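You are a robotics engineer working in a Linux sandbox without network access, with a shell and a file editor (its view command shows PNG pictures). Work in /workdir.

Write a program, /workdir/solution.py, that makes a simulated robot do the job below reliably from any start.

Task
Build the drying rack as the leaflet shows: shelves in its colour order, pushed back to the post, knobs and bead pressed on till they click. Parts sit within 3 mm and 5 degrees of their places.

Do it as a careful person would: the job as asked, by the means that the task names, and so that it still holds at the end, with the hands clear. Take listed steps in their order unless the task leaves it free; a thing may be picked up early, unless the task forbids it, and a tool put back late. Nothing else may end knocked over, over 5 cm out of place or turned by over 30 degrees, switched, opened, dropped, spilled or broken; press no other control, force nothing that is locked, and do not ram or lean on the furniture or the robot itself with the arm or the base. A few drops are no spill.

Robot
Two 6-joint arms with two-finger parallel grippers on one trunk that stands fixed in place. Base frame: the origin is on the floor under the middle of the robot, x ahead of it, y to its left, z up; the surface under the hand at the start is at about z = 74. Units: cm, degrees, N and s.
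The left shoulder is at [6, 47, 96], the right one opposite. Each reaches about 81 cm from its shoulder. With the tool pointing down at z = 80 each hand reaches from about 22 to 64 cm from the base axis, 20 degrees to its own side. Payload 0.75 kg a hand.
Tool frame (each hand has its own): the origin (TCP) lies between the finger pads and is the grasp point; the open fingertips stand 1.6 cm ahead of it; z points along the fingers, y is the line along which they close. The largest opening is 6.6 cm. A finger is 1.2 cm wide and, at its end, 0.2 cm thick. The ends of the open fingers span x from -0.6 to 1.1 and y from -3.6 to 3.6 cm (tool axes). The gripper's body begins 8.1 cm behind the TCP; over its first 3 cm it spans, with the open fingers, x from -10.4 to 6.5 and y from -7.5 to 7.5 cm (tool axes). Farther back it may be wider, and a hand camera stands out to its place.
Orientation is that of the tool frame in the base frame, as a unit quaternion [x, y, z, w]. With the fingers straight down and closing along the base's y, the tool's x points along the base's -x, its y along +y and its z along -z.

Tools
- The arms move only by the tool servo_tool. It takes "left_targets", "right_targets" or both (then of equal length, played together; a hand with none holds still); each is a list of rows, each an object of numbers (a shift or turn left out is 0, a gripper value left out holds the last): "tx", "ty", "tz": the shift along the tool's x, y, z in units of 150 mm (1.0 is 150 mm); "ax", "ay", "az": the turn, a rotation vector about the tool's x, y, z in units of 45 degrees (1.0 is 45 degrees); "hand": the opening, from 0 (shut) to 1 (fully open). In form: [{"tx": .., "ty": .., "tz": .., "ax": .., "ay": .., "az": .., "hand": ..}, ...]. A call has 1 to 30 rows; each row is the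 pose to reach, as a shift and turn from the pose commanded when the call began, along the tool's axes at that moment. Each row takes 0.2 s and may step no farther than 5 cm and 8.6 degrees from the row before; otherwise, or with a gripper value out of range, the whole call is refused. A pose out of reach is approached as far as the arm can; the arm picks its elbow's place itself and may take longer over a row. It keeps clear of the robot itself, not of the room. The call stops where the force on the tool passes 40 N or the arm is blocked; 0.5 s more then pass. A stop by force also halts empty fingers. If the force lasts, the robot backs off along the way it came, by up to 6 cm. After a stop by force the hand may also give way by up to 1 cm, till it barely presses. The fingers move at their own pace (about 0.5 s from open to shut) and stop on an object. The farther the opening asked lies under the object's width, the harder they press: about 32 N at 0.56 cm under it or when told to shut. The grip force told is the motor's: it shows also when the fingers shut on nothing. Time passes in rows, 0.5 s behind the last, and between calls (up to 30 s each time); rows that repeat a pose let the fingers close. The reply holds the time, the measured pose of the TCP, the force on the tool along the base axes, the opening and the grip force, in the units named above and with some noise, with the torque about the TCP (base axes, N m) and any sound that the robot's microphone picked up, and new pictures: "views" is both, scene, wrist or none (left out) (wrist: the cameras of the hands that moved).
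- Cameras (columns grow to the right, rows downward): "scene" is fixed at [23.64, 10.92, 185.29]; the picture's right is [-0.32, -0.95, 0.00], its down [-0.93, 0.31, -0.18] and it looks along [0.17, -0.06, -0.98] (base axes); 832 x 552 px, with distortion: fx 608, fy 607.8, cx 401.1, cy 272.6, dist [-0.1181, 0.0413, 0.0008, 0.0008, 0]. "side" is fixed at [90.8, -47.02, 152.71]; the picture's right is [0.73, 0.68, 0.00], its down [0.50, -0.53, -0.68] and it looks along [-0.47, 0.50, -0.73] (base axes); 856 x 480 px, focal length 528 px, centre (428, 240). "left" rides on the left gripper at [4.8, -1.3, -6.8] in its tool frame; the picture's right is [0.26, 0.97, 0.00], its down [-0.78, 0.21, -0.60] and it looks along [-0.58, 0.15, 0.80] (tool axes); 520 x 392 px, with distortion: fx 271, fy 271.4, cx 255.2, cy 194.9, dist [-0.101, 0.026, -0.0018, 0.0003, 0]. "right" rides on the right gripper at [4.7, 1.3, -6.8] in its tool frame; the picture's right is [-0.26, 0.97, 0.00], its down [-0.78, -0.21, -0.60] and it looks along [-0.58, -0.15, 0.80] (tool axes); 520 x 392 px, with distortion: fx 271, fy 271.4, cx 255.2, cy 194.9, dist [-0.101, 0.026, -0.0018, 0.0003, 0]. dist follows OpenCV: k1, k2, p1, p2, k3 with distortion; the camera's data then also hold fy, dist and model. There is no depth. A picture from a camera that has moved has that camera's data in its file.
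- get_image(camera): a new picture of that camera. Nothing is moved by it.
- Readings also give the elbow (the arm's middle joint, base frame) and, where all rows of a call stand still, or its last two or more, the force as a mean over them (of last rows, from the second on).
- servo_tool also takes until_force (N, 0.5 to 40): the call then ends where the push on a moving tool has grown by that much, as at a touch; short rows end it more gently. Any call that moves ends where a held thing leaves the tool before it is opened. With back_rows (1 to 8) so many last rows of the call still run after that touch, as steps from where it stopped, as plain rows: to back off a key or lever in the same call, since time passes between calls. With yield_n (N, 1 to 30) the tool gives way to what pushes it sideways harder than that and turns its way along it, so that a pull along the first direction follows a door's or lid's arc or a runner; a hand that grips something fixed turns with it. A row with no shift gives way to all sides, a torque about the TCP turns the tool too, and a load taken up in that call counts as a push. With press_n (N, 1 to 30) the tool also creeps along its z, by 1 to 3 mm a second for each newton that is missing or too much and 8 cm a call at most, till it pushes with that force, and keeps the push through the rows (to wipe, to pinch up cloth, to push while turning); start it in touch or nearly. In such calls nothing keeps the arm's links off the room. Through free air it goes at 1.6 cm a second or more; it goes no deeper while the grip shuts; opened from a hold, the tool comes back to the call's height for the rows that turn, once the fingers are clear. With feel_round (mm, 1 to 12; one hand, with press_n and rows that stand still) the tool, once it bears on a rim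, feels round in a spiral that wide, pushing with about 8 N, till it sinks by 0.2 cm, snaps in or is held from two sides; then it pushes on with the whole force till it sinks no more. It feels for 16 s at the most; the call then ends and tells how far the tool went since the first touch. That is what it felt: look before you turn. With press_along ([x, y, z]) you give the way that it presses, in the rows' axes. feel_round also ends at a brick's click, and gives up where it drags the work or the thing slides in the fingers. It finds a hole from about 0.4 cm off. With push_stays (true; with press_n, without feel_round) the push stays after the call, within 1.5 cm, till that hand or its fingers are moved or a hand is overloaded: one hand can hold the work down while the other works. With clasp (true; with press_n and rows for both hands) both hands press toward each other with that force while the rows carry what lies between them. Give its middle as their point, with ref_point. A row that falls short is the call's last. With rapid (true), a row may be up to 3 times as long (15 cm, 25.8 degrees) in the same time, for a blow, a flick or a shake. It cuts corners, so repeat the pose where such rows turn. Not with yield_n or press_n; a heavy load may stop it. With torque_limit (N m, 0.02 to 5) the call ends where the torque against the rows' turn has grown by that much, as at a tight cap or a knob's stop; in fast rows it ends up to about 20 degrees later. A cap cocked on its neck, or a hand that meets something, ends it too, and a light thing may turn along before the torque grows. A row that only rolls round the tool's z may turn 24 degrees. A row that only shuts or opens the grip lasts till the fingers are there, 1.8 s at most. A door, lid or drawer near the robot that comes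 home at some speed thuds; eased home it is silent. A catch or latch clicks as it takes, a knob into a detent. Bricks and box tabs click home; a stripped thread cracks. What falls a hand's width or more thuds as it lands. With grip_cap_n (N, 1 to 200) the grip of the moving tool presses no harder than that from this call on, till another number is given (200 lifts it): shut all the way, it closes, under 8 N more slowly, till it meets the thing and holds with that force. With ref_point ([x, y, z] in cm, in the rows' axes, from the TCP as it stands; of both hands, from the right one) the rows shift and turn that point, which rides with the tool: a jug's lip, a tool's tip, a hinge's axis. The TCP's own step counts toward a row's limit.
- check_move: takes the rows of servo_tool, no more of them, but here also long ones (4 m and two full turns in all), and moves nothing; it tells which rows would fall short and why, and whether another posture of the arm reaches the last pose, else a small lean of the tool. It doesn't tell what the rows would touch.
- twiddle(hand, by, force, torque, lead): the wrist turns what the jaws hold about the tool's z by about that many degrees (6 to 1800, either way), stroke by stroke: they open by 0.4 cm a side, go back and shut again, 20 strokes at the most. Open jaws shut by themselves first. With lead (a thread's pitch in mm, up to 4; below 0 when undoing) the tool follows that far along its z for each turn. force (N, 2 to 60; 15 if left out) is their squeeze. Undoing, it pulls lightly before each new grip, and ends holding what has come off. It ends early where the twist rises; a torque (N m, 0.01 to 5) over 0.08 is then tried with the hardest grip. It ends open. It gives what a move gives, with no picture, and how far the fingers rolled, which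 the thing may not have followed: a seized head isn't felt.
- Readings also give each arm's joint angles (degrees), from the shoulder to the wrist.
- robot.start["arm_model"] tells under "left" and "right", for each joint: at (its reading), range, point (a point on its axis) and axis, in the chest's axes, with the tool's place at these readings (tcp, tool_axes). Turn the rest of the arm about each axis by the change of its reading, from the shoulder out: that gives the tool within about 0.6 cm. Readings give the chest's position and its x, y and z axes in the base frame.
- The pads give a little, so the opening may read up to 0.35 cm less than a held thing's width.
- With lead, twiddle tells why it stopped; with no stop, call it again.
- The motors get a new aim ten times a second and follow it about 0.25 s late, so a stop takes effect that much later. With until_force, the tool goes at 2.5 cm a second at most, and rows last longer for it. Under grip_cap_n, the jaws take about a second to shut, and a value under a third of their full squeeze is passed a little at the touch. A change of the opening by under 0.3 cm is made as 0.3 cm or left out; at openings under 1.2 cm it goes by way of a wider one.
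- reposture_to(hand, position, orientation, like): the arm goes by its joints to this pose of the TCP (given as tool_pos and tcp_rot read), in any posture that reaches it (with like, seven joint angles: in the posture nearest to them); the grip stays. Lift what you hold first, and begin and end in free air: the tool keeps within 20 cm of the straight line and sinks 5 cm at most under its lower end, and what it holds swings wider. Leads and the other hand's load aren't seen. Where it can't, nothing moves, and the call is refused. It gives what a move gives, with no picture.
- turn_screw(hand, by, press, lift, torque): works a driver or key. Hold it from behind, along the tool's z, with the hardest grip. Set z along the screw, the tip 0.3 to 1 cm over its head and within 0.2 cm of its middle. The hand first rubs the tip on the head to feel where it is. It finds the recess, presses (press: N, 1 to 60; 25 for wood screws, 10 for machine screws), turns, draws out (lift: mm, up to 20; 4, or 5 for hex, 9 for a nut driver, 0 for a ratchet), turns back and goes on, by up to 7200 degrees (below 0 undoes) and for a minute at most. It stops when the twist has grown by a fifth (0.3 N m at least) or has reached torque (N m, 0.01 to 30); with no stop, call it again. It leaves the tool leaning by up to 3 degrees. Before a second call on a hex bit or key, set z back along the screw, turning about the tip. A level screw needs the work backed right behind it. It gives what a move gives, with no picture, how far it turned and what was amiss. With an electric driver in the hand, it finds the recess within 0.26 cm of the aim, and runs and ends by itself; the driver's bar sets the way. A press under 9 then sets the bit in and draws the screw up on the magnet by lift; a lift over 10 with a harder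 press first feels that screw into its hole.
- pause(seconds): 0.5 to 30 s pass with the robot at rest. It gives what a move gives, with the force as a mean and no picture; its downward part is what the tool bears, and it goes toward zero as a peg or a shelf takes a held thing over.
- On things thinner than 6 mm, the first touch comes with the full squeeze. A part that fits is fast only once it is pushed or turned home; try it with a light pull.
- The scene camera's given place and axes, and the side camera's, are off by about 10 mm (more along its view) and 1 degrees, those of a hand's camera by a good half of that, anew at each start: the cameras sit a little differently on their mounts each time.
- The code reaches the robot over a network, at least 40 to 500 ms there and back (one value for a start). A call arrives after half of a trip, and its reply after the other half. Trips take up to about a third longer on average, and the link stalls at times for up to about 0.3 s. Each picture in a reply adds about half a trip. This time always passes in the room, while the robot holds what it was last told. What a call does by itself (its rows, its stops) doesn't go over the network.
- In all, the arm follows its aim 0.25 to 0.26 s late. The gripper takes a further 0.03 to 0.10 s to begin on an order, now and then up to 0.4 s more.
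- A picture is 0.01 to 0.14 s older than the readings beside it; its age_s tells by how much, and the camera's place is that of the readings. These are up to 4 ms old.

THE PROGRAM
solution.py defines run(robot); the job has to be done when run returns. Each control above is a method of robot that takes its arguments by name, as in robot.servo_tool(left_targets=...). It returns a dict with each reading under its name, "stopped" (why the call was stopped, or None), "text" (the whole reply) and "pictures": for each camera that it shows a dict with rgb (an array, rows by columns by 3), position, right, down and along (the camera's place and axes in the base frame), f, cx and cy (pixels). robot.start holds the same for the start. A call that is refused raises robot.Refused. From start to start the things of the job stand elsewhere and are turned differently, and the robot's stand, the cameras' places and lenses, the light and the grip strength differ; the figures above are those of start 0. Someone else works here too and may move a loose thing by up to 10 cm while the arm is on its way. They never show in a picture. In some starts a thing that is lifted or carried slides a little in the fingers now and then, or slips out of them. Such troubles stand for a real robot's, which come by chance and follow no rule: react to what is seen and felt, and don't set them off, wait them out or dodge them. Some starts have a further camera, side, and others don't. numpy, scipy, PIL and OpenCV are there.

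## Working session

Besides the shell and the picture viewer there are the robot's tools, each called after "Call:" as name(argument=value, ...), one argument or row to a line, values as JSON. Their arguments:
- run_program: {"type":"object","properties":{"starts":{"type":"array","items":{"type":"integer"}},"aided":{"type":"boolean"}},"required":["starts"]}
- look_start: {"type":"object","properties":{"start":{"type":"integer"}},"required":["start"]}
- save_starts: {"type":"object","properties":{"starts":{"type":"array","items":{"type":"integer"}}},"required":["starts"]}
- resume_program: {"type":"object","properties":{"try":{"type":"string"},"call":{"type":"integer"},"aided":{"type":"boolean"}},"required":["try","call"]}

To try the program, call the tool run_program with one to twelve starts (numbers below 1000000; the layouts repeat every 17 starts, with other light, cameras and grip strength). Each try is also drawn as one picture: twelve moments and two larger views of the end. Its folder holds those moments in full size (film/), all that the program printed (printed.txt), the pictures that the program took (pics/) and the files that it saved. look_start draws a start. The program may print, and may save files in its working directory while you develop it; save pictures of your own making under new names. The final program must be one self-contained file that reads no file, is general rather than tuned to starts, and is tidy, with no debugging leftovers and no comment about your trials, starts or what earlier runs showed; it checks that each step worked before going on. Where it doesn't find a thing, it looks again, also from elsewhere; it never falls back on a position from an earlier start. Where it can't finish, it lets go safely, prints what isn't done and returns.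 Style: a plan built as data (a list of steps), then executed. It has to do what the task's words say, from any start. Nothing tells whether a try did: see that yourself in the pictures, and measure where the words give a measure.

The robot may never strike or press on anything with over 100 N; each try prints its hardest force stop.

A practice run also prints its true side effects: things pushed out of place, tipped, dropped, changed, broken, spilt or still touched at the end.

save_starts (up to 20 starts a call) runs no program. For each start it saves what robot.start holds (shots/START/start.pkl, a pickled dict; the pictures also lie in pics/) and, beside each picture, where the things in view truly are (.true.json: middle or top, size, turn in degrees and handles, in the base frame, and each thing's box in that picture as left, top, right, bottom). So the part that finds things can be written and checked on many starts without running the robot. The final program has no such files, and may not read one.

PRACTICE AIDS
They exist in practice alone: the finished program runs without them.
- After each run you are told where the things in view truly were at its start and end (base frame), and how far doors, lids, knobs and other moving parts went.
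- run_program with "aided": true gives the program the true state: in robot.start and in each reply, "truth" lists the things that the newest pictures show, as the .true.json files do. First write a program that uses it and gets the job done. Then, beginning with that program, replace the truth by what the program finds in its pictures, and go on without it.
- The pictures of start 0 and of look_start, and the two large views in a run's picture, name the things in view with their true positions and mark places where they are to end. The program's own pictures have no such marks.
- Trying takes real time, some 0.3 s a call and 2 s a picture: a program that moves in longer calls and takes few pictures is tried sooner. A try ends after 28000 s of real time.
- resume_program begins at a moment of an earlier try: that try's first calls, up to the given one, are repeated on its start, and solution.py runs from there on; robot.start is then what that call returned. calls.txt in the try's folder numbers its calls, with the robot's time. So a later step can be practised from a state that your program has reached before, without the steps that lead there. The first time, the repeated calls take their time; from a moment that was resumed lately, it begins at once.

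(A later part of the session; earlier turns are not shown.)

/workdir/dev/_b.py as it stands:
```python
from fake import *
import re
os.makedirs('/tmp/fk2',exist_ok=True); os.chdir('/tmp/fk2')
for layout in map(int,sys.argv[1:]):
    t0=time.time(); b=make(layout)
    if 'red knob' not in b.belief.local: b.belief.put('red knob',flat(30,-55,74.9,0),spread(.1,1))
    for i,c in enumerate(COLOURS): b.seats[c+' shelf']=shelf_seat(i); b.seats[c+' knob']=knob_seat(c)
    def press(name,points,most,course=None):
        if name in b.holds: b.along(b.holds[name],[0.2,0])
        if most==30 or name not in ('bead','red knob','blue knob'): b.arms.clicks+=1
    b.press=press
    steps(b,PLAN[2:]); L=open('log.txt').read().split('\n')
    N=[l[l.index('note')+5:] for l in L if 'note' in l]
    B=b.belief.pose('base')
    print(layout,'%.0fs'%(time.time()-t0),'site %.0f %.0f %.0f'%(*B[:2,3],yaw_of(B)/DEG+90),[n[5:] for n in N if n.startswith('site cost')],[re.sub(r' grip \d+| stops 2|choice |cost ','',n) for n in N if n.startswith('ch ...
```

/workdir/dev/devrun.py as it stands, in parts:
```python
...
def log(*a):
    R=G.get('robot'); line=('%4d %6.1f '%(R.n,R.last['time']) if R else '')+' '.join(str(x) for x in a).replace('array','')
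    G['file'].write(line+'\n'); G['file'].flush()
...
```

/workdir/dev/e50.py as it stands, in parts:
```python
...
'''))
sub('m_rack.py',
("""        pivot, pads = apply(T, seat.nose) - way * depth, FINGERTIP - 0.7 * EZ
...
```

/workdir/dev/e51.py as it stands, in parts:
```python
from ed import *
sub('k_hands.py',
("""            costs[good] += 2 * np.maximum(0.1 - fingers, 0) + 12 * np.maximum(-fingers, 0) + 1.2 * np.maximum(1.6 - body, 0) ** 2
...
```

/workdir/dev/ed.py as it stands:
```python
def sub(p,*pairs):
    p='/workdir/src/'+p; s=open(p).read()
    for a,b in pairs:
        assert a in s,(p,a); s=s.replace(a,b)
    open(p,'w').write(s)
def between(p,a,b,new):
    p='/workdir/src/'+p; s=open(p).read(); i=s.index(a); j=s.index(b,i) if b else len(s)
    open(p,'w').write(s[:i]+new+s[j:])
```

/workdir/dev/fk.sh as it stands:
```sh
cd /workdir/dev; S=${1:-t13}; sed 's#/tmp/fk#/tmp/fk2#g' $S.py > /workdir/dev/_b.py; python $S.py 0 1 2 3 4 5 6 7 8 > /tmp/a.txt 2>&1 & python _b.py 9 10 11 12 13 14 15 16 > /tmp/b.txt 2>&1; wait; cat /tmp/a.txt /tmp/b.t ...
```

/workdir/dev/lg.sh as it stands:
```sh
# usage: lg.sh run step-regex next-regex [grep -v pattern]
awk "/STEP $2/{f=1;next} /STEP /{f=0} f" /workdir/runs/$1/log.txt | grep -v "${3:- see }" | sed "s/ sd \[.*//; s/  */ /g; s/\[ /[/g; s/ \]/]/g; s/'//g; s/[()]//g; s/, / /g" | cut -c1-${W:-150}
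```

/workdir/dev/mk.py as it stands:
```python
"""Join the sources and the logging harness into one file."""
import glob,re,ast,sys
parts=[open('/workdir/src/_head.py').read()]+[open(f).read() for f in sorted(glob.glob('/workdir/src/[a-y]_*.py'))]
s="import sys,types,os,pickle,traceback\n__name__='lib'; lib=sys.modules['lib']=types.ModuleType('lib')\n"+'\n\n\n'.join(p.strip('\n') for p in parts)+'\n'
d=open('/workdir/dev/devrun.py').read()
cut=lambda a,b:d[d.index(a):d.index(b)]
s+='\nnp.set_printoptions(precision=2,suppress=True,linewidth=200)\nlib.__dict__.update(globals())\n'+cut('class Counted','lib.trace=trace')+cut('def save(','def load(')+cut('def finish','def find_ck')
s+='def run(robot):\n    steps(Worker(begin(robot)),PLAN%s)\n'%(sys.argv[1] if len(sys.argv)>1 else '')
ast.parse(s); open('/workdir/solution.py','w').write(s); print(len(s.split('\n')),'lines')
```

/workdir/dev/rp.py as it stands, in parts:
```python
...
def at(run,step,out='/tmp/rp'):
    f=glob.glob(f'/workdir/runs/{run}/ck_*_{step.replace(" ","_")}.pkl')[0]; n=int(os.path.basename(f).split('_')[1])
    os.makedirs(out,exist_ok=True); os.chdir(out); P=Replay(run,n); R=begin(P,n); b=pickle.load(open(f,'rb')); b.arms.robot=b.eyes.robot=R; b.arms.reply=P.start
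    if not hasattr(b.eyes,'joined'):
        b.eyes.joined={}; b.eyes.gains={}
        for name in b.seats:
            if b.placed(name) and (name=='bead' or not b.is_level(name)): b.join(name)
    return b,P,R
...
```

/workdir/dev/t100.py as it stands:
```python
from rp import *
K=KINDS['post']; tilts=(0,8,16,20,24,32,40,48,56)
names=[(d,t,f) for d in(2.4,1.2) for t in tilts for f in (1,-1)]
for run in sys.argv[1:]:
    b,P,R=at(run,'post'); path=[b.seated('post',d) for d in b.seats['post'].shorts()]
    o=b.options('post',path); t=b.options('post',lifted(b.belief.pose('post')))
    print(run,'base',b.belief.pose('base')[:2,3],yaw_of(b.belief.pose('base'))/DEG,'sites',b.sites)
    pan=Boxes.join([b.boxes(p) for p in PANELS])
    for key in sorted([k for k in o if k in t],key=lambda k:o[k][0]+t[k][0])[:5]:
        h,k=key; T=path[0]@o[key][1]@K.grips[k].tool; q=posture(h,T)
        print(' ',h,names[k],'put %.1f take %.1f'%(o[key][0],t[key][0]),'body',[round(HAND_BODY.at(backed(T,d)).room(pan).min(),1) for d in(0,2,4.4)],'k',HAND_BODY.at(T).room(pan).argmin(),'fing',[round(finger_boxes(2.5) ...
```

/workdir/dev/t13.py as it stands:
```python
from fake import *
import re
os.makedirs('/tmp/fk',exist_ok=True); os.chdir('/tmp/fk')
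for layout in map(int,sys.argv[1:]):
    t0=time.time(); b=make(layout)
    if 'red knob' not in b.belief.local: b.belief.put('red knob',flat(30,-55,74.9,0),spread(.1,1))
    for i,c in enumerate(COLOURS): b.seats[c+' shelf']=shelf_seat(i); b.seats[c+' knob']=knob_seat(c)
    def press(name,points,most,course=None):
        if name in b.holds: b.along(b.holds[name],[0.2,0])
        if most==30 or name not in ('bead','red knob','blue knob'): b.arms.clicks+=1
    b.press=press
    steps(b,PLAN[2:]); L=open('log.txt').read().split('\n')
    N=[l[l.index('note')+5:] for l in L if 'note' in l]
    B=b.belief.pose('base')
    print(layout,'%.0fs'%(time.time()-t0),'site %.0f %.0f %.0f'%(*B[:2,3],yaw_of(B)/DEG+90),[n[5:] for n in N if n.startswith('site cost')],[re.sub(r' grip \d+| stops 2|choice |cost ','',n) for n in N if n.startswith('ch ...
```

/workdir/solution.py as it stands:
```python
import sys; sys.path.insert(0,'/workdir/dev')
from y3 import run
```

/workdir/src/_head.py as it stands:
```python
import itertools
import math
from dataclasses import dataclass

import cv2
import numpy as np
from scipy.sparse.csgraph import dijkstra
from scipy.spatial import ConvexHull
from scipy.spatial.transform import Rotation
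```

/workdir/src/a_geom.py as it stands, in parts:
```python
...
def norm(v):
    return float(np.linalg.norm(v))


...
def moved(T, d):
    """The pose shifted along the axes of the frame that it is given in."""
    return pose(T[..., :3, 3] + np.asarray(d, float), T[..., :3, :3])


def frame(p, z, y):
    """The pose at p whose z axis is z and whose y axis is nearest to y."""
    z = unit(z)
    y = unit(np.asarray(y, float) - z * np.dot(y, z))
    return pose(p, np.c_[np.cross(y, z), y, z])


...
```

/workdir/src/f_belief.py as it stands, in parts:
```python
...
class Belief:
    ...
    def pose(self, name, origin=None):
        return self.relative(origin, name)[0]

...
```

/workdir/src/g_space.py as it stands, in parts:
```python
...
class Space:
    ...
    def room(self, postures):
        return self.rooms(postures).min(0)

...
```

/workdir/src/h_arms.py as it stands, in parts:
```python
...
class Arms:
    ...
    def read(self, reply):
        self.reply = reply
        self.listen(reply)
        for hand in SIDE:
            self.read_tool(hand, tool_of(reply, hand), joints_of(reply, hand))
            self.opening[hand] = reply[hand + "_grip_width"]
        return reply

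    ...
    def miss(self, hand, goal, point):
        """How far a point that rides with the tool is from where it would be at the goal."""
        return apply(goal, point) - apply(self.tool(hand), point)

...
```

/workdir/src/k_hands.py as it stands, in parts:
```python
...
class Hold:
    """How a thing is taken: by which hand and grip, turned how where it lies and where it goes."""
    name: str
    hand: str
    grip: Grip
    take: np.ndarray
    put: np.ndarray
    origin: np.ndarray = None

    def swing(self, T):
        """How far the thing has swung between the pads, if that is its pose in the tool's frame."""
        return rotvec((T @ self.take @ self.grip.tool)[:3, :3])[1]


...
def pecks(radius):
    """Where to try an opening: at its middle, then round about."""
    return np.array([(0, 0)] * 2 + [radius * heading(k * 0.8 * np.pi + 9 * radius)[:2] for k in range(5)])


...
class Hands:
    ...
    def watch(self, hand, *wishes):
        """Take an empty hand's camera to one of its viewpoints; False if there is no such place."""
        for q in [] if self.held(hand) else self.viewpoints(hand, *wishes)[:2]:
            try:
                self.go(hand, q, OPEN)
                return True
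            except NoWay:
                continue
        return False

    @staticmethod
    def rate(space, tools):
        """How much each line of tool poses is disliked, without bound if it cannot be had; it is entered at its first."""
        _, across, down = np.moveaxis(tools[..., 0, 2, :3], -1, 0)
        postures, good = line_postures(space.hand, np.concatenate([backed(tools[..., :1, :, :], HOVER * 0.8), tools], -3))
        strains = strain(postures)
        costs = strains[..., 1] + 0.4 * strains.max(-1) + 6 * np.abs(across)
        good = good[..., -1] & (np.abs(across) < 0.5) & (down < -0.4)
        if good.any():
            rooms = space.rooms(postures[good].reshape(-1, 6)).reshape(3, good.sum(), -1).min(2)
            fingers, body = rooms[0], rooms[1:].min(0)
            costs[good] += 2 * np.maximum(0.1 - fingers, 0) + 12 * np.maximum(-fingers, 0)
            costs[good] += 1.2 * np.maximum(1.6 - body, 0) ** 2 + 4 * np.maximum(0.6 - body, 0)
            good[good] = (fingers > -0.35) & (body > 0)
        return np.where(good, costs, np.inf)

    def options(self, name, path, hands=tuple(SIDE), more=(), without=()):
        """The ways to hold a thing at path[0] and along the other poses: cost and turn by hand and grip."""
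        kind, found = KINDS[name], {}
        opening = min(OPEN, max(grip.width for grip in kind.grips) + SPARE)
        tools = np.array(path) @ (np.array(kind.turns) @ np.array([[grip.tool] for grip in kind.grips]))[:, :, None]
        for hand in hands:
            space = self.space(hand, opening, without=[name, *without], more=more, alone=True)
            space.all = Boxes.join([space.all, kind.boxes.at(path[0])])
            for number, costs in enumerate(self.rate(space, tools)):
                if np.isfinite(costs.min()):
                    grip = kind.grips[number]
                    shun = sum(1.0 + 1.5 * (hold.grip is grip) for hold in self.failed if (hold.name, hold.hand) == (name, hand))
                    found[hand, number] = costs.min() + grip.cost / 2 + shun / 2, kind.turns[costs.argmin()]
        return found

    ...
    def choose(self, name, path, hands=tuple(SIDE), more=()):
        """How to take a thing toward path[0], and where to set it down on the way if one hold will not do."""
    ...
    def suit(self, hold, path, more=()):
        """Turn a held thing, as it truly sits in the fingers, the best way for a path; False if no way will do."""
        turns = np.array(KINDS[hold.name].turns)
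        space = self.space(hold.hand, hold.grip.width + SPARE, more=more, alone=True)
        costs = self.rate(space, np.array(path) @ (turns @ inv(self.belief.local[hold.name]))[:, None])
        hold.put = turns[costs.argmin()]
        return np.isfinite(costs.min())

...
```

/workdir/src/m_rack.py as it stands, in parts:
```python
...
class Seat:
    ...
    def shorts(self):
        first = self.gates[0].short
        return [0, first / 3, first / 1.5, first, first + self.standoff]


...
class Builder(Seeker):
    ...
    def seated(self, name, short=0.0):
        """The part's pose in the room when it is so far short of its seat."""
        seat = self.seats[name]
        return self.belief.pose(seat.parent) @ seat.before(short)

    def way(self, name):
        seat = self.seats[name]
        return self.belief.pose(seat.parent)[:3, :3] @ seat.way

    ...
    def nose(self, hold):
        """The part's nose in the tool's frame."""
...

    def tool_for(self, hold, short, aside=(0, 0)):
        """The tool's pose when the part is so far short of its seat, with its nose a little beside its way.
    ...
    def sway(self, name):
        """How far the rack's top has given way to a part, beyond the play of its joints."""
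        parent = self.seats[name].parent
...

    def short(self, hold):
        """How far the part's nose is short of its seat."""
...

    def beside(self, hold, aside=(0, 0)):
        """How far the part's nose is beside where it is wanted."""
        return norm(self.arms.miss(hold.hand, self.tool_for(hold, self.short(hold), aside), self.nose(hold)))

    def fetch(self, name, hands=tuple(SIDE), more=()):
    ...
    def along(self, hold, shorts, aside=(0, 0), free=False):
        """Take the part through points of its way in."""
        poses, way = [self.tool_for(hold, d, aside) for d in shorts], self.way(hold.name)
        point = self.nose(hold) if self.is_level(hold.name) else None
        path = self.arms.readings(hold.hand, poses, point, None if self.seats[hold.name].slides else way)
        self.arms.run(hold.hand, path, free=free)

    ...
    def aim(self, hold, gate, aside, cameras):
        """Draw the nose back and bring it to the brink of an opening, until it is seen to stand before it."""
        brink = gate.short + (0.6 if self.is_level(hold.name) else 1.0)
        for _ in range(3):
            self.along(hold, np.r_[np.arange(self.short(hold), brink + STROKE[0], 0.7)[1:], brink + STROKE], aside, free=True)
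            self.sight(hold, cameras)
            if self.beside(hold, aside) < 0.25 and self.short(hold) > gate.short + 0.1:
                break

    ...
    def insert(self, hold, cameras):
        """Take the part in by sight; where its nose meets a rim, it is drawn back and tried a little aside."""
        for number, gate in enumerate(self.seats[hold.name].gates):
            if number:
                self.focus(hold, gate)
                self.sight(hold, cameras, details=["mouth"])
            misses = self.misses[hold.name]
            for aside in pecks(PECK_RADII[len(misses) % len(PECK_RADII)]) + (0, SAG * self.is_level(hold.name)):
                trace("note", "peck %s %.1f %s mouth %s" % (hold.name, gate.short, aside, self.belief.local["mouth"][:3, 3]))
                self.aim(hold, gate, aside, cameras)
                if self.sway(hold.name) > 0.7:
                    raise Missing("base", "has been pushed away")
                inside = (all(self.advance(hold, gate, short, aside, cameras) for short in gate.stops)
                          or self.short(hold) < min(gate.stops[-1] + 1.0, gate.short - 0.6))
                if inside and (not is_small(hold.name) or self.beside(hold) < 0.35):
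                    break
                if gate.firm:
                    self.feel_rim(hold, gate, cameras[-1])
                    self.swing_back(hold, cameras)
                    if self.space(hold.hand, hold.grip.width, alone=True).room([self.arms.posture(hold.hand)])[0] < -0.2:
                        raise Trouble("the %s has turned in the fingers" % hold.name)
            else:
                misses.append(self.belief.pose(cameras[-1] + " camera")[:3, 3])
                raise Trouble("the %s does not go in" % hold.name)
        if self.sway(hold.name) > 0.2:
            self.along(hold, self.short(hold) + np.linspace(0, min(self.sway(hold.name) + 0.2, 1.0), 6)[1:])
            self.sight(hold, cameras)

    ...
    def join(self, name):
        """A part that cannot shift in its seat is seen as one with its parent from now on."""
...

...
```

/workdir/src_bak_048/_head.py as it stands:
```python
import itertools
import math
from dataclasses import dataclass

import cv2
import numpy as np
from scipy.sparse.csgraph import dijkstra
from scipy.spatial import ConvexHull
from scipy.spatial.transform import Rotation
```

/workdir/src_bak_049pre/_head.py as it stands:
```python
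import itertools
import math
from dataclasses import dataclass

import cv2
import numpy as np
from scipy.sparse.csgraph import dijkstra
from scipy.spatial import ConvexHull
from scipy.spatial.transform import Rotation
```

```bash
cd /workdir/dev; cat > t101.py <<'EOF'
"""Landing errors of consecutive pecks."""
import re,glob,sys,numpy as np
np.set_printoptions(precision=2,suppress=True,linewidth=200)
num=lambda s:np.array(s.split(),float)
for name,step,gate,ax in(('post','post',1.8,None),('left panel','left panel',1.6,None),('right panel','right panel',1.6,None),('yoke','yoke',4.9,None),('blue knob','blue knob',0.95,None),('red knob','red knob',0.95,None),('green knob','green knob',0.95,None),('yellow knob','yellow knob',0.95,None)):
  pairs=[]; first=[]; pre=[]
  for d in sorted(glob.glob('/workdir/runs/0[45]*/log.txt')):
    s=open(d).read()
    if 'STEP '+step not in s: continue
    L=s.split('STEP '+step)[1].split('STEP')[0]
    for part in L.split('note choice')[1:]:
        E=[]
        for pk in part.split('note peck')[1:]:
            aside=num(re.search(r'\[(.*?)\]',pk).group(1))
            N=[(int(n),float(a),num(b)[:2]) for n,a,b in re.findall(r'\n *(\d+) +\S+ +nose +(\S+) \[(.*?)\]',pk)]
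            k=[i for i in range(len(N)-1) if N[i+1][0]-N[i][0]==2 and i and N[i][0]-N[i-1][0]<=3 and N[i][1]<gate+0.35]
            if not k: continue
            i=k[0]
            # across: frame(z=-EZ, y~(.1,.1,1)) in room; rack x = -room y, rack y = room x
            y=np.array([1,1,0])/2**.5; x=np.cross(y,[0,0,-1]); w=x*aside[0]+y*aside[1]; w=np.array([-w[1],w[0]])
            E.append((N[i+1][2]-w,N[i-1][2]-w,N[i][2]-w))
        if E: first.append(E[0][0])
        pre+=[np.r_[e[1],e[0]] for e in E]
        pairs+=[np.r_[a[0],b[0],b[1]] for a,b in zip(E,E[1:])]
  P=np.array(pairs); Q=np.array(pre); F=np.array(first)
  Q=Q[np.abs(Q).max(1)<0.6]
  print(name,'n',len(F),'mean',F.mean(0),'sd',F.std(0),'corr aim->land',[round(np.corrcoef(Q[:,i],Q[:,2+i])[0,1],2) for i in(0,1)])
  if len(P)>5:
    P=P[np.abs(P).max(1)<0.6]
    print('   pairs',len(P),'slope',(P[:,:2]*P[:,2:4]).sum()/(P[:,:2]**2).sum(),'rms',np.sqrt((P[:,2:4]**2).sum(1).mean()),'after .5',np.sqrt(((P[:,2:4]-.5*P[:,:2])**2).sum(1).mean()))
EOF
python t101.py | sed 's/np.float64//g'
```

```text
post n 45 mean [-0.01  0.  ] sd [0.09 0.09] corr aim->land [(0.26), (-0.13)]
   pairs 37 slope 0.4851644981957556 rms 0.17105189117399533 after .5 0.14465639848447137
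left panel n 41 mean [0.01 0.04] sd [0.09 0.1 ] corr aim->land [(0.48), (0.24)]
   pairs 11 slope 0.1693650171615697 rms 0.12323443924617745 after .5 0.13839722711867536
right panel n 41 mean [-0.   -0.02] sd [0.11 0.08] corr aim->land [(0.27), (0.14)]
   pairs 15 slope 0.40540773174272665 rms 0.15622992149062281 after .5 0.13356620721406742
yoke n 41 mean [-0.01 -0.01] sd [0.06 0.05] corr aim->land [(-0.1), (-0.07)]
   pairs 7 slope -0.16353847174514707 rms 0.09163686483177735 after .5 0.10694505678132489
blue knob n 39 mean [-0.01  0.08] sd [0.14 0.13] corr aim->land [(-0.07), (-0.02)]
   pairs 9 slope 0.3003320220370865 rms 0.2232837237732811 after .5 0.21267708294842094
red knob n 31 mean [-0.01 -0.01] sd [0.07 0.09] corr aim->land [(0.04), (0.0)]
   pairs 13 slope 0.3535508092895808 rms 0.08942391583334719 after .5 0.08360099399296317
green knob n 33 mean [ 0.   -0.01] sd [0.05 0.09] corr aim->land [(-0.09), (-0.12)]
yellow knob n 33 mean [-0.01  0.05] sd [0.07 0.11] corr aim->land [(0.06), (-0.03)]
   pairs 10 slope 0.09257032356684902 rms 0.1286739814943803 after .5 0.15820201209580684
```

```bash
cd /workdir/dev; cat > e52.py <<'EOF'
from ed import *
sub('k_hands.py',
('''    """How a thing is taken: by which hand and grip, turned how where it lies and where it goes."""
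''','''    """How a thing is taken: by which hand and grip, turned how where it lies and where it goes.

    The trim makes up for how far the arm has been seen to land beside its aim with it.
    """
'''),
("""    origin: np.ndarray = None

""","""    origin: np.ndarray = None
    trim: tuple = (0.0, 0.0, 0.0)

"""))
sub('m_rack.py',
('''        """How far the part's nose is beside where it is wanted."""
        return norm(self.arms.miss(hold.hand, self.tool_for(hold, self.short(hold), aside), self.nose(hold)))
''','''        """The step across its way that would take the part's nose to where it is wanted."""
        return self.arms.miss(hold.hand, self.tool_for(hold, self.short(hold), aside), self.nose(hold))
'''),
("if self.beside(hold, aside) < 0.25","if norm(self.beside(hold, aside)) < 0.25"),
("or self.beside(hold) < 0.35","or norm(self.beside(hold)) < 0.35"),
("poses, way = [self.tool_for(hold, d, aside) for d in shorts], self.way(hold.name)","poses, way = [moved(self.tool_for(hold, d, aside), hold.trim) for d in shorts], self.way(hold.name)"),
("""                return True
            if attempt or abs(self.short(hold) - gate.short) < 0.2 or self.sway(hold.name) > 0.4:
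""","""                return True
            on_rim = abs(self.short(hold) - gate.short) < 0.2
            if on_rim and gate.firm and not attempt:
                hold.trim = np.clip(hold.trim + 0.4 * self.beside(hold, aside), -0.25, 0.25)
            if attempt or on_rim or self.sway(hold.name) > 0.4:
"""))
EOF
python e52.py; grep -n "beside(" ../src/*.py; time bash fk.sh
```

```text
../src/m_rack.py:368:    def beside(self, hold, aside=(0, 0)):
../src/m_rack.py:474:            if norm(self.beside(hold, aside)) < 0.25 and self.short(hold) > gate.short + 0.1:
../src/m_rack.py:496:                hold.trim = np.clip(hold.trim + 0.4 * self.beside(hold, aside), -0.25, 0.25)
../src/m_rack.py:546:                if inside and (not is_small(hold.name) or norm(self.beside(hold)) < 0.35):
Still running in the background as job /tmp/bash_jobs.1000/9bd8b1cc805f (pid 9471).
```

Call:
resume_program(
  try="048_start125",
  call=175,
)

```text
start 125: the program ran to its end; ended at 418 s after 64 calls; force stops 0; side effects: none; picture: runs/053_start125/film.png
truly, at the start (base frame, cm): rack base middle [49.5, -9.5, 75.0], turned 179.0 degrees; side panel middle [54.0, 33.1, 85.4], turned -90.0 degrees; side panel middle [54.0, -49.1, 85.4], turned 90.0 degrees; stop post middle [50.5, 9.5, 82.1], turned -90.0 degrees; yoke middle [56.8, -35.0, 76.0], turned -90.0 degrees; handle rod middle [57.1, 17.9, 76.1], turned 0.0 degrees; slatted shelf middle [34.4, 12.6, 75.5], turned -171.0 degrees; slatted shelf middle [39.9, -53.1, 75.5], turned 176.0 degrees; slatted shelf middle [37.0, 34.0, 75.5], turned -166.0 degrees; slatted shelf middle [37.2, -29.7, 75.5], turned -90.0 degrees; end bead middle [50.2, -25.5, 75.7], turned -180.0 degrees; shelf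 knob middle [53.1, 21.9, 75.5], turned -84.0 degrees; shelf knob middle [34.6, -17.9, 74.9], turned 59.0 degrees; shelf knob middle [61.6, 18.5, 75.2], turned -117.0 degrees; shelf knob middle [48.4, -37.0, 75.5], turned 33.0 degrees; rack board middle [44.0, 21.0, 75.1], turned -90.0 degrees
truly, at the end (base frame, cm): rack base middle [39.0, -4.4, 75.0], turned -91.0 degrees; side panel middle [38.3, 1.4, 85.1], turned -91.0 degrees; side panel middle [38.0, -10.0, 85.1], turned 89.0 degrees; stop post middle [44.6, -4.5, 81.7], turned -44.0 degrees; yoke middle [56.8, -35.0, 76.0], turned -90.0 degrees; handle rod middle [57.1, 17.9, 76.1], turned 0.0 degrees; slatted shelf middle [39.3, 16.0, 75.5], turned 179.0 degrees; slatted shelf middle [39.9, -53.1, 75.5], turned 176.0 degrees; slatted shelf middle [37.0, 34.0, 75.5], turned -166.0 degrees; slatted shelf middle [37.2, -29.7, 75.5], turned -90.0 degrees; end bead middle [50.2, -25.5, 75.7], turned -180.0 degrees; shelf knob middle [53.1, 21.9, 75.5], turned -84.0 degrees; shelf knob middle [34.6, -17.9, 74.9], turned 59.0 degrees; shelf knob middle [61.6, 18.5, 75.2], turned -117.0 degrees; shelf knob middle [48.4, -37.0, 75.5], turned 33.0 degrees; rack board middle [44.0, 21.0, 75.1], turned -90.0 degrees
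```

```bash
cd /workdir; cat /tmp/bash_jobs.1000/9bd8b1cc805f/stdout | tail -17 | cut -c1-220; cat /tmp/bash_jobs.1000/9bd8b1cc805f/stderr;  W=100 bash dev/lg.sh 053_start125 "post" | sed 's/lean.*//' | grep -v "^ *[0-9]* [0-9.]* nose [2-4]"
```

```text
0 52s site 45 1 8 [cost 9.7 nearer 4 []] [green R 0.1 stops 3] [] []
1 70s site 45 3 16 [cost 21.4 nearer 0 []] [blue L 0.1 stops 3, green R 0.2 stops 3, yellow L 3.6, red R 3.0] [] []
2 38s site 45 4 8 [cost 13.0 nearer 4 []] [blue L 0.0 stops 3, blue knob L 3.9 stops 3, blue knob L 7.0, green R 3.1] [] []
3 51s site 45 9 7 ["cost 18.2 nearer 0 [red]"] [yoke R 3.1, blue L 0.1 stops 3, green R 3.6, yellow knob L 2.8, red R 0.0 stops 3] [] []
4 39s site 45 5 8 [cost 14.4 nearer 0 []] [blue L 0.1 stops 3, red R 3.0] [] []
5 135s site 47 -8 2 [cost 21.2 nearer 7 []] [post R 2.9, blue L 0.0 stops 3, yellow L 0.0 stops 3] [] []
6 93s site 47 -6 0 [cost 15.3 nearer 7 []] [post R 3.9, blue L 3.1] [] []
7 50s site 45 -0 8 ["cost 7.9 nearer 4 [blue]"] [blue L 3.4] [] []
8 56s site 45 5 -0 [cost 21.5 nearer 4 []] [blue L 0.2 stops 3, green R 0.1 stops 3, yellow L 4.1, red R 0.0 stops 3] [] []
9 92s site 45 0 0 [cost 15.3 nearer 4 []] [blue L 0.0 stops 3, yellow L 2.4, red R 2.2] [] []
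10 71s site 45 -0 8 [cost 13.8 nearer 4 []] [green R 1.2 stops 3, green knob R 1.4 stops 6, green knob L 2.7 stops 5, green knob L 1.2 stops 4, green knob L 4.5 stops 3] [] []
11 42s site 45 5 -1 [cost 16.9 nearer 4 []] [blue L 0.2 stops 3, yellow L 4.1, red R 0.0 stops 3] [] []
12 57s site 45 -0 0 [cost 15.1 nearer 4 []] [blue L 2.8, green R 0.1 stops 3, yellow knob L 2.1] [] []
13 86s site 47 0 0 [cost 10.7 nearer 7 []] [blue L 0.0 stops 3] [] []
14 102s site 45 -6 -17 [cost 15.2 nearer 0 []] [post R 2.8, blue L 0.0 stops 3, yellow knob L 2.3] [] []
15 78s site 45 -0 9 [cost 18.1 nearer 4 []] [blue L 0.0 stops 3, green R 1.9 stops 3] [] []
16 80s site 45 0 0 [cost 13.2 nearer 4 []] [blue L 1.3 stops 3] [] []

real	10m8.459s
user	17m54.116s
sys	1m30.920s
 175 314.5 note choice post right cost 4.8 grip 35 stops 2
 180 324.7 miss take [-0.07 0.02 0.07]
 181 325.9 note grip post 1.05 for 1.19 force 33.5
 187 334.7 note peck post 1.8 [0. 0.] mouth [-0.03 -0.02 -0.01]
 191 341.9 nose 1.75 [-0.05 0.06 0.] [0.18 0.02 -0.04] [4.0 1.5 4.0] 
 193 341.9 nose 1.78 [-0.13 0.02 0.] [-0.15 0.14 -0.35] [4.0 1.5 4.0] 
 194 349.3 note wiggled
 196 349.3 nose 1.79 [-0.1 -0.02 -0.] [0.41 -0.22 -0.12] [-3.1 -1.9 7.1] 
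 196 349.3 note swung 1.1
 196 349.3 note peck post 1.8 [0. 0.] mouth [-0.03 -0.01 -0.]
 200 357.6 nose 1.69 [-0.03 0.07 0.] [0.1 0.12 -0.04] [-3.4 -3.0 3.2] 
 202 357.6 nose 1.77 [-0.08 0.05 0.] [-0.03 0.06 -0.32] [-3.4 -3.0 3.2] 
 203 365.0 note wiggled
 205 365.0 nose 1.78 [-0.08 0.04 0.] [-0.03 -0.23 -0.5] [0.8 1.0 6.5] 
 205 365.0 note swung 2.1
 205 365.0 note peck post 1.8 [0.06 0.08] mouth [-0.03 -0.01 -0.]
 209 373.4 nose 1.74 [-0.21 0.05 0.] [0.4 0.35 -0.17] [-0.4 -0.6 3.3] 
 211 373.4 nose 1.80 [-0.33 0.03 -0.] [0.2 0.78 -0.17] [-0.4 -0.6 3.3] 
 212 380.9 note wiggled
 214 380.9 nose 1.80 [-0.35 0.03 -0.] [-0.39 0.43 -1.1] [-2.9 -2.7 8.3] 
 214 380.9 note swung 2.3
 214 380.9 note peck post 1.8 [-0.1 -0.03] mouth [-0.02 -0.01 -0.]
 218 389.0 nose 1.74 [0.11 0.1 0.] [0.29 0.11 0.01] [2.8 0.1 4.4] 
 220 389.0 nose 1.78 [0.01 0.01 0.] [-0.15 0.4 -0.3] [2.8 0.1 4.4] 
 221 396.4 note wiggled
 223 396.4 nose 1.72 [-0.02 0.03 0.] [0.24 -0.52 -0.5] [-1.4 -1.4 9.4] 
 223 396.4 note swung 4.0
 223 396.4 note peck post 1.8 [0.09 -0.03] mouth [-0.02 -0.01 -0.]
 230 408.9 nose 1.30 [0.14 -0.15 -0.] [-0.11 -0.03 0.] [-1.1 -0.9 1.7] 
 232 408.9 nose 1.36 [-0.01 -0.12 -0.] [-0.26 0.52 0.02] [-1.1 -0.9 1.7] 
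 233 412.5 nose 0.13 [0.08 -0.16 -0.] [-0.12 0.03 0.14] [2.9 -0.5 1.6] 
 235 412.5 nose 0.17 [0.01 -0.08 -0.] [0.03 0.04 -0.1] [2.9 -0.5 1.6] 
 239 417.0 seat post [-0.01 0.01 0.03 -0.29 0.08 -0.07]
```

```bash
cd /workdir; grep -h "choice green knob" runs/048_start129/log.txt runs/045_start112/log.txt; rm -rf src_bak_049pre; cp -r src src_bak_054; cd dev; python mk.py; python -c "
for s in range(136,170): print(s,s%17,end='; ')"
```

```text
 598 1002.0   note choice green knob right cost 3.5 grip 12 stops 3
 619 1041.5   note choice green knob left cost 2.4 grip 8 stops 2
 513  670.1   note choice green knob right cost 2.6 grip 12 stops 3
 533  697.7   note choice green knob left cost 2.9 grip 8 stops 2
3443 lines
136 0; 137 1; 138 2; 139 3; 140 4; 141 5; 142 6; 143 7; 144 8; 145 9; 146 10; 147 11; 148 12; 149 13; 150 14; 151 15; 152 16; 153 0; 154 1; 155 2; 156 3; 157 4; 158 5; 159 6; 160 7; 161 8; 162 9; 163 10; 164 11; 165 12; 166 13; 167 14; 168 15; 169 16; 
```

```bash
cd /workdir/dev; cat > t102.py <<'EOF'
from rp import *
import re
for run in ['048_start129','045_start112','048_start121','048_start122','048_start131']:
    out=[]
    for name in [c+' knob' for c in COLOURS]+['bead','rod','yoke']:
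        b,P,R=at(run,name)
        old=re.findall(r'choice %s (\w)\w+ cost (\S+) grip (\d+) stops (\d)'%name,open(f'/workdir/runs/{run}/log.txt').read())[:1]
        try: b.choose(name,[b.seated(name,d) for d in b.seats[name].shorts()],*([['right'],[BETWEEN_HANDS.at(b.belief.pose('base'))]] if name=='bead' else []))
        except Trouble as e: print(e)
        new=re.findall(r'choice %s (\w)\w+ cost (\S+) grip (\d+) stops (\d)'%name,open('log.txt').read())[:1]
        out.append('%s %s>%s'%(name[:3],'/'.join(old[0]),'/'.join(new[0]) if new else None))
    print(run[-3:],' | '.join(out))
EOF
python t102.py
```

```text
129 blu l/0.6/2/2>l/0.2/2/2 | gre r/3.5/12/3>r/0.6/7/2 | yel l/0.1/3/2>l/0.1/3/2 | red r/0.1/2/2>r/0.1/2/2 | bea r/0.6/6/2>r/0.6/6/2 | rod l/0.3/3/2>l/0.3/3/2 | yok r/1.4/50/2>r/1.4/50/2
112 blu l/0.2/2/2>l/0.1/2/2 | gre r/2.6/12/3>r/0.6/7/2 | yel l/0.1/3/2>l/0.1/3/2 | red r/0.1/2/2>r/0.1/2/2 | bea r/0.6/6/2>r/0.6/6/2 | rod l/0.2/4/2>l/0.2/4/2 | yok r/1.4/50/2>r/1.4/50/2
121 blu l/5.1/14/3>l/0.2/2/2 | gre r/0.3/5/2>r/0.3/5/2 | yel l/0.0/0/2>l/0.0/1/2 | red r/0.2/2/2>r/0.2/2/2 | bea r/0.6/6/2>r/0.6/6/2 | rod l/0.0/5/2>l/0.0/5/2 | yok r/1.8/52/2>r/1.8/52/2Traceback (most recent call last):
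  File "/workdir/dev/t102.py", line 8, in <module>
    try: b.choose(name,[b.seated(name,d) for d in b.seats[name].shorts()],*([['right'],[BETWEEN_HANDS.at(b.belief.pose('base'))]] if name=='bead' else []))
         ~~~~~~~~^^^^^^^^^^^^^^^^^^^^^^^^^^^^^^^^^^^^^^^^^^^^^^^^^^^^^^^^^^^^^^^^^^^^^^^^^^^^^^^^^^^^^^^^^^^^^^^^^^^^^^^^^^^^^^^^^^^^^^^^^^^^^^^^^^^^^^^^^^
  File "/workdir/src/k_hands.py", line 238, in choose
    corners = apply(self.belief.pose(name), KINDS[name].shape.corners)
                    ~~~~~~~~~~~~~~~~^^^^^^
  File "/workdir/src/f_belief.py", line 123, in pose
    return self.relative(origin, name)[0]
           ~~~~~~~~~~~~~^^^^^^^^^^^^^^
  File "/workdir/src/f_belief.py", line 119, in relative
    (A, JA), (B, JB) = self.world(origin), self.world(name)
                                           ~~~~~~~~~~^^^^^^
  File "/workdir/src/f_belief.py", line 112, in world
    P, J = self.world(self.parent[name])
                      ~~~~~~~~~~~^^^^^^
KeyError: 'red knob'
```

```bash
cd /workdir/dev; sed -i 's/ + 4 \* np.maximum(0.6 - body, 0)/ + 0 * np.maximum(0.6 - body, 0)/' ../src/k_hands.py; (python t13.py 10 & sed 's#/tmp/fk#/tmp/fk2#g' t13.py > _b.py; python _b.py 2; wait) | cut -c1-300; cp ../src_bak_054/k_hands.py ../src/k_hands.py
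```

```text
2 39s site 45 4 8 ['cost 13.0 nearer 4 []'] ['blue shelf left 0.0 stops 3', 'blue knob left 3.9 stops 3', 'blue knob left 5.5', 'green shelf right 3.1'] [] []
10 66s site 45 -0 8 ['cost 13.8 nearer 4 []'] ['green shelf right 1.2 stops 3', 'green knob right 5.2 stops 4', 'green knob right 4.5 stops 3', 'green knob right 5.3'] [] []
```

```bash
cd /workdir/dev; cat > e53.py <<'EOF'
from ed import *
sub('k_hands.py',
('''    def rate(space, tools):
        """How much each line of tool poses is disliked, without bound if it cannot be had; it is entered at its first."""
''','''    def rate(space, tools, wary=False):
        """How much each line of tool poses is disliked, without bound if it cannot be had; it is entered at its first.

        A wary hand, which has to lean as its load swings, wants more room.
        """
'''),
(" + 4 * np.maximum(0.6 - body, 0)"," + 4 * wary * np.maximum(0.6 - body, 0)"),
("enumerate(self.rate(space, tools))","enumerate(self.rate(space, tools, name == \"post\"))"),
("(turns @ inv(self.belief.local[hold.name]))[:, None])","(turns @ inv(self.belief.local[hold.name]))[:, None], hold.name == \"post\")"))
EOF
python e53.py; python t100.py 048_start125 | head -3| sed 's/np.float64//g'; rm -rf ../src_bak_054; cp -r ../src ../src_bak_054; python mk.py
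```

```text
048_start125 base [39.53 -4.4 ] -91.25962564653543 sites (array([39.5 , -4.5 , -1.57]), array([46.5 , -4.5 , -1.57]))
  right (1.2, 56, -1) put 1.8 take 3.0 body [(2.9), (3.0), (3.0)] k 0 fing [(0.2), (1.1), (2.0)] q [  30.   55.   50.   56.   87. -106.] strain 0.4
  left (1.2, 24, -1) put 4.8 take 0.4 body [(1.0), (1.1), (2.4)] k 0 fing [(1.2), (0.4), (0.2)] q [-48.  53.  39. -15.  69.  38.] strain 1.8
3446 lines
```

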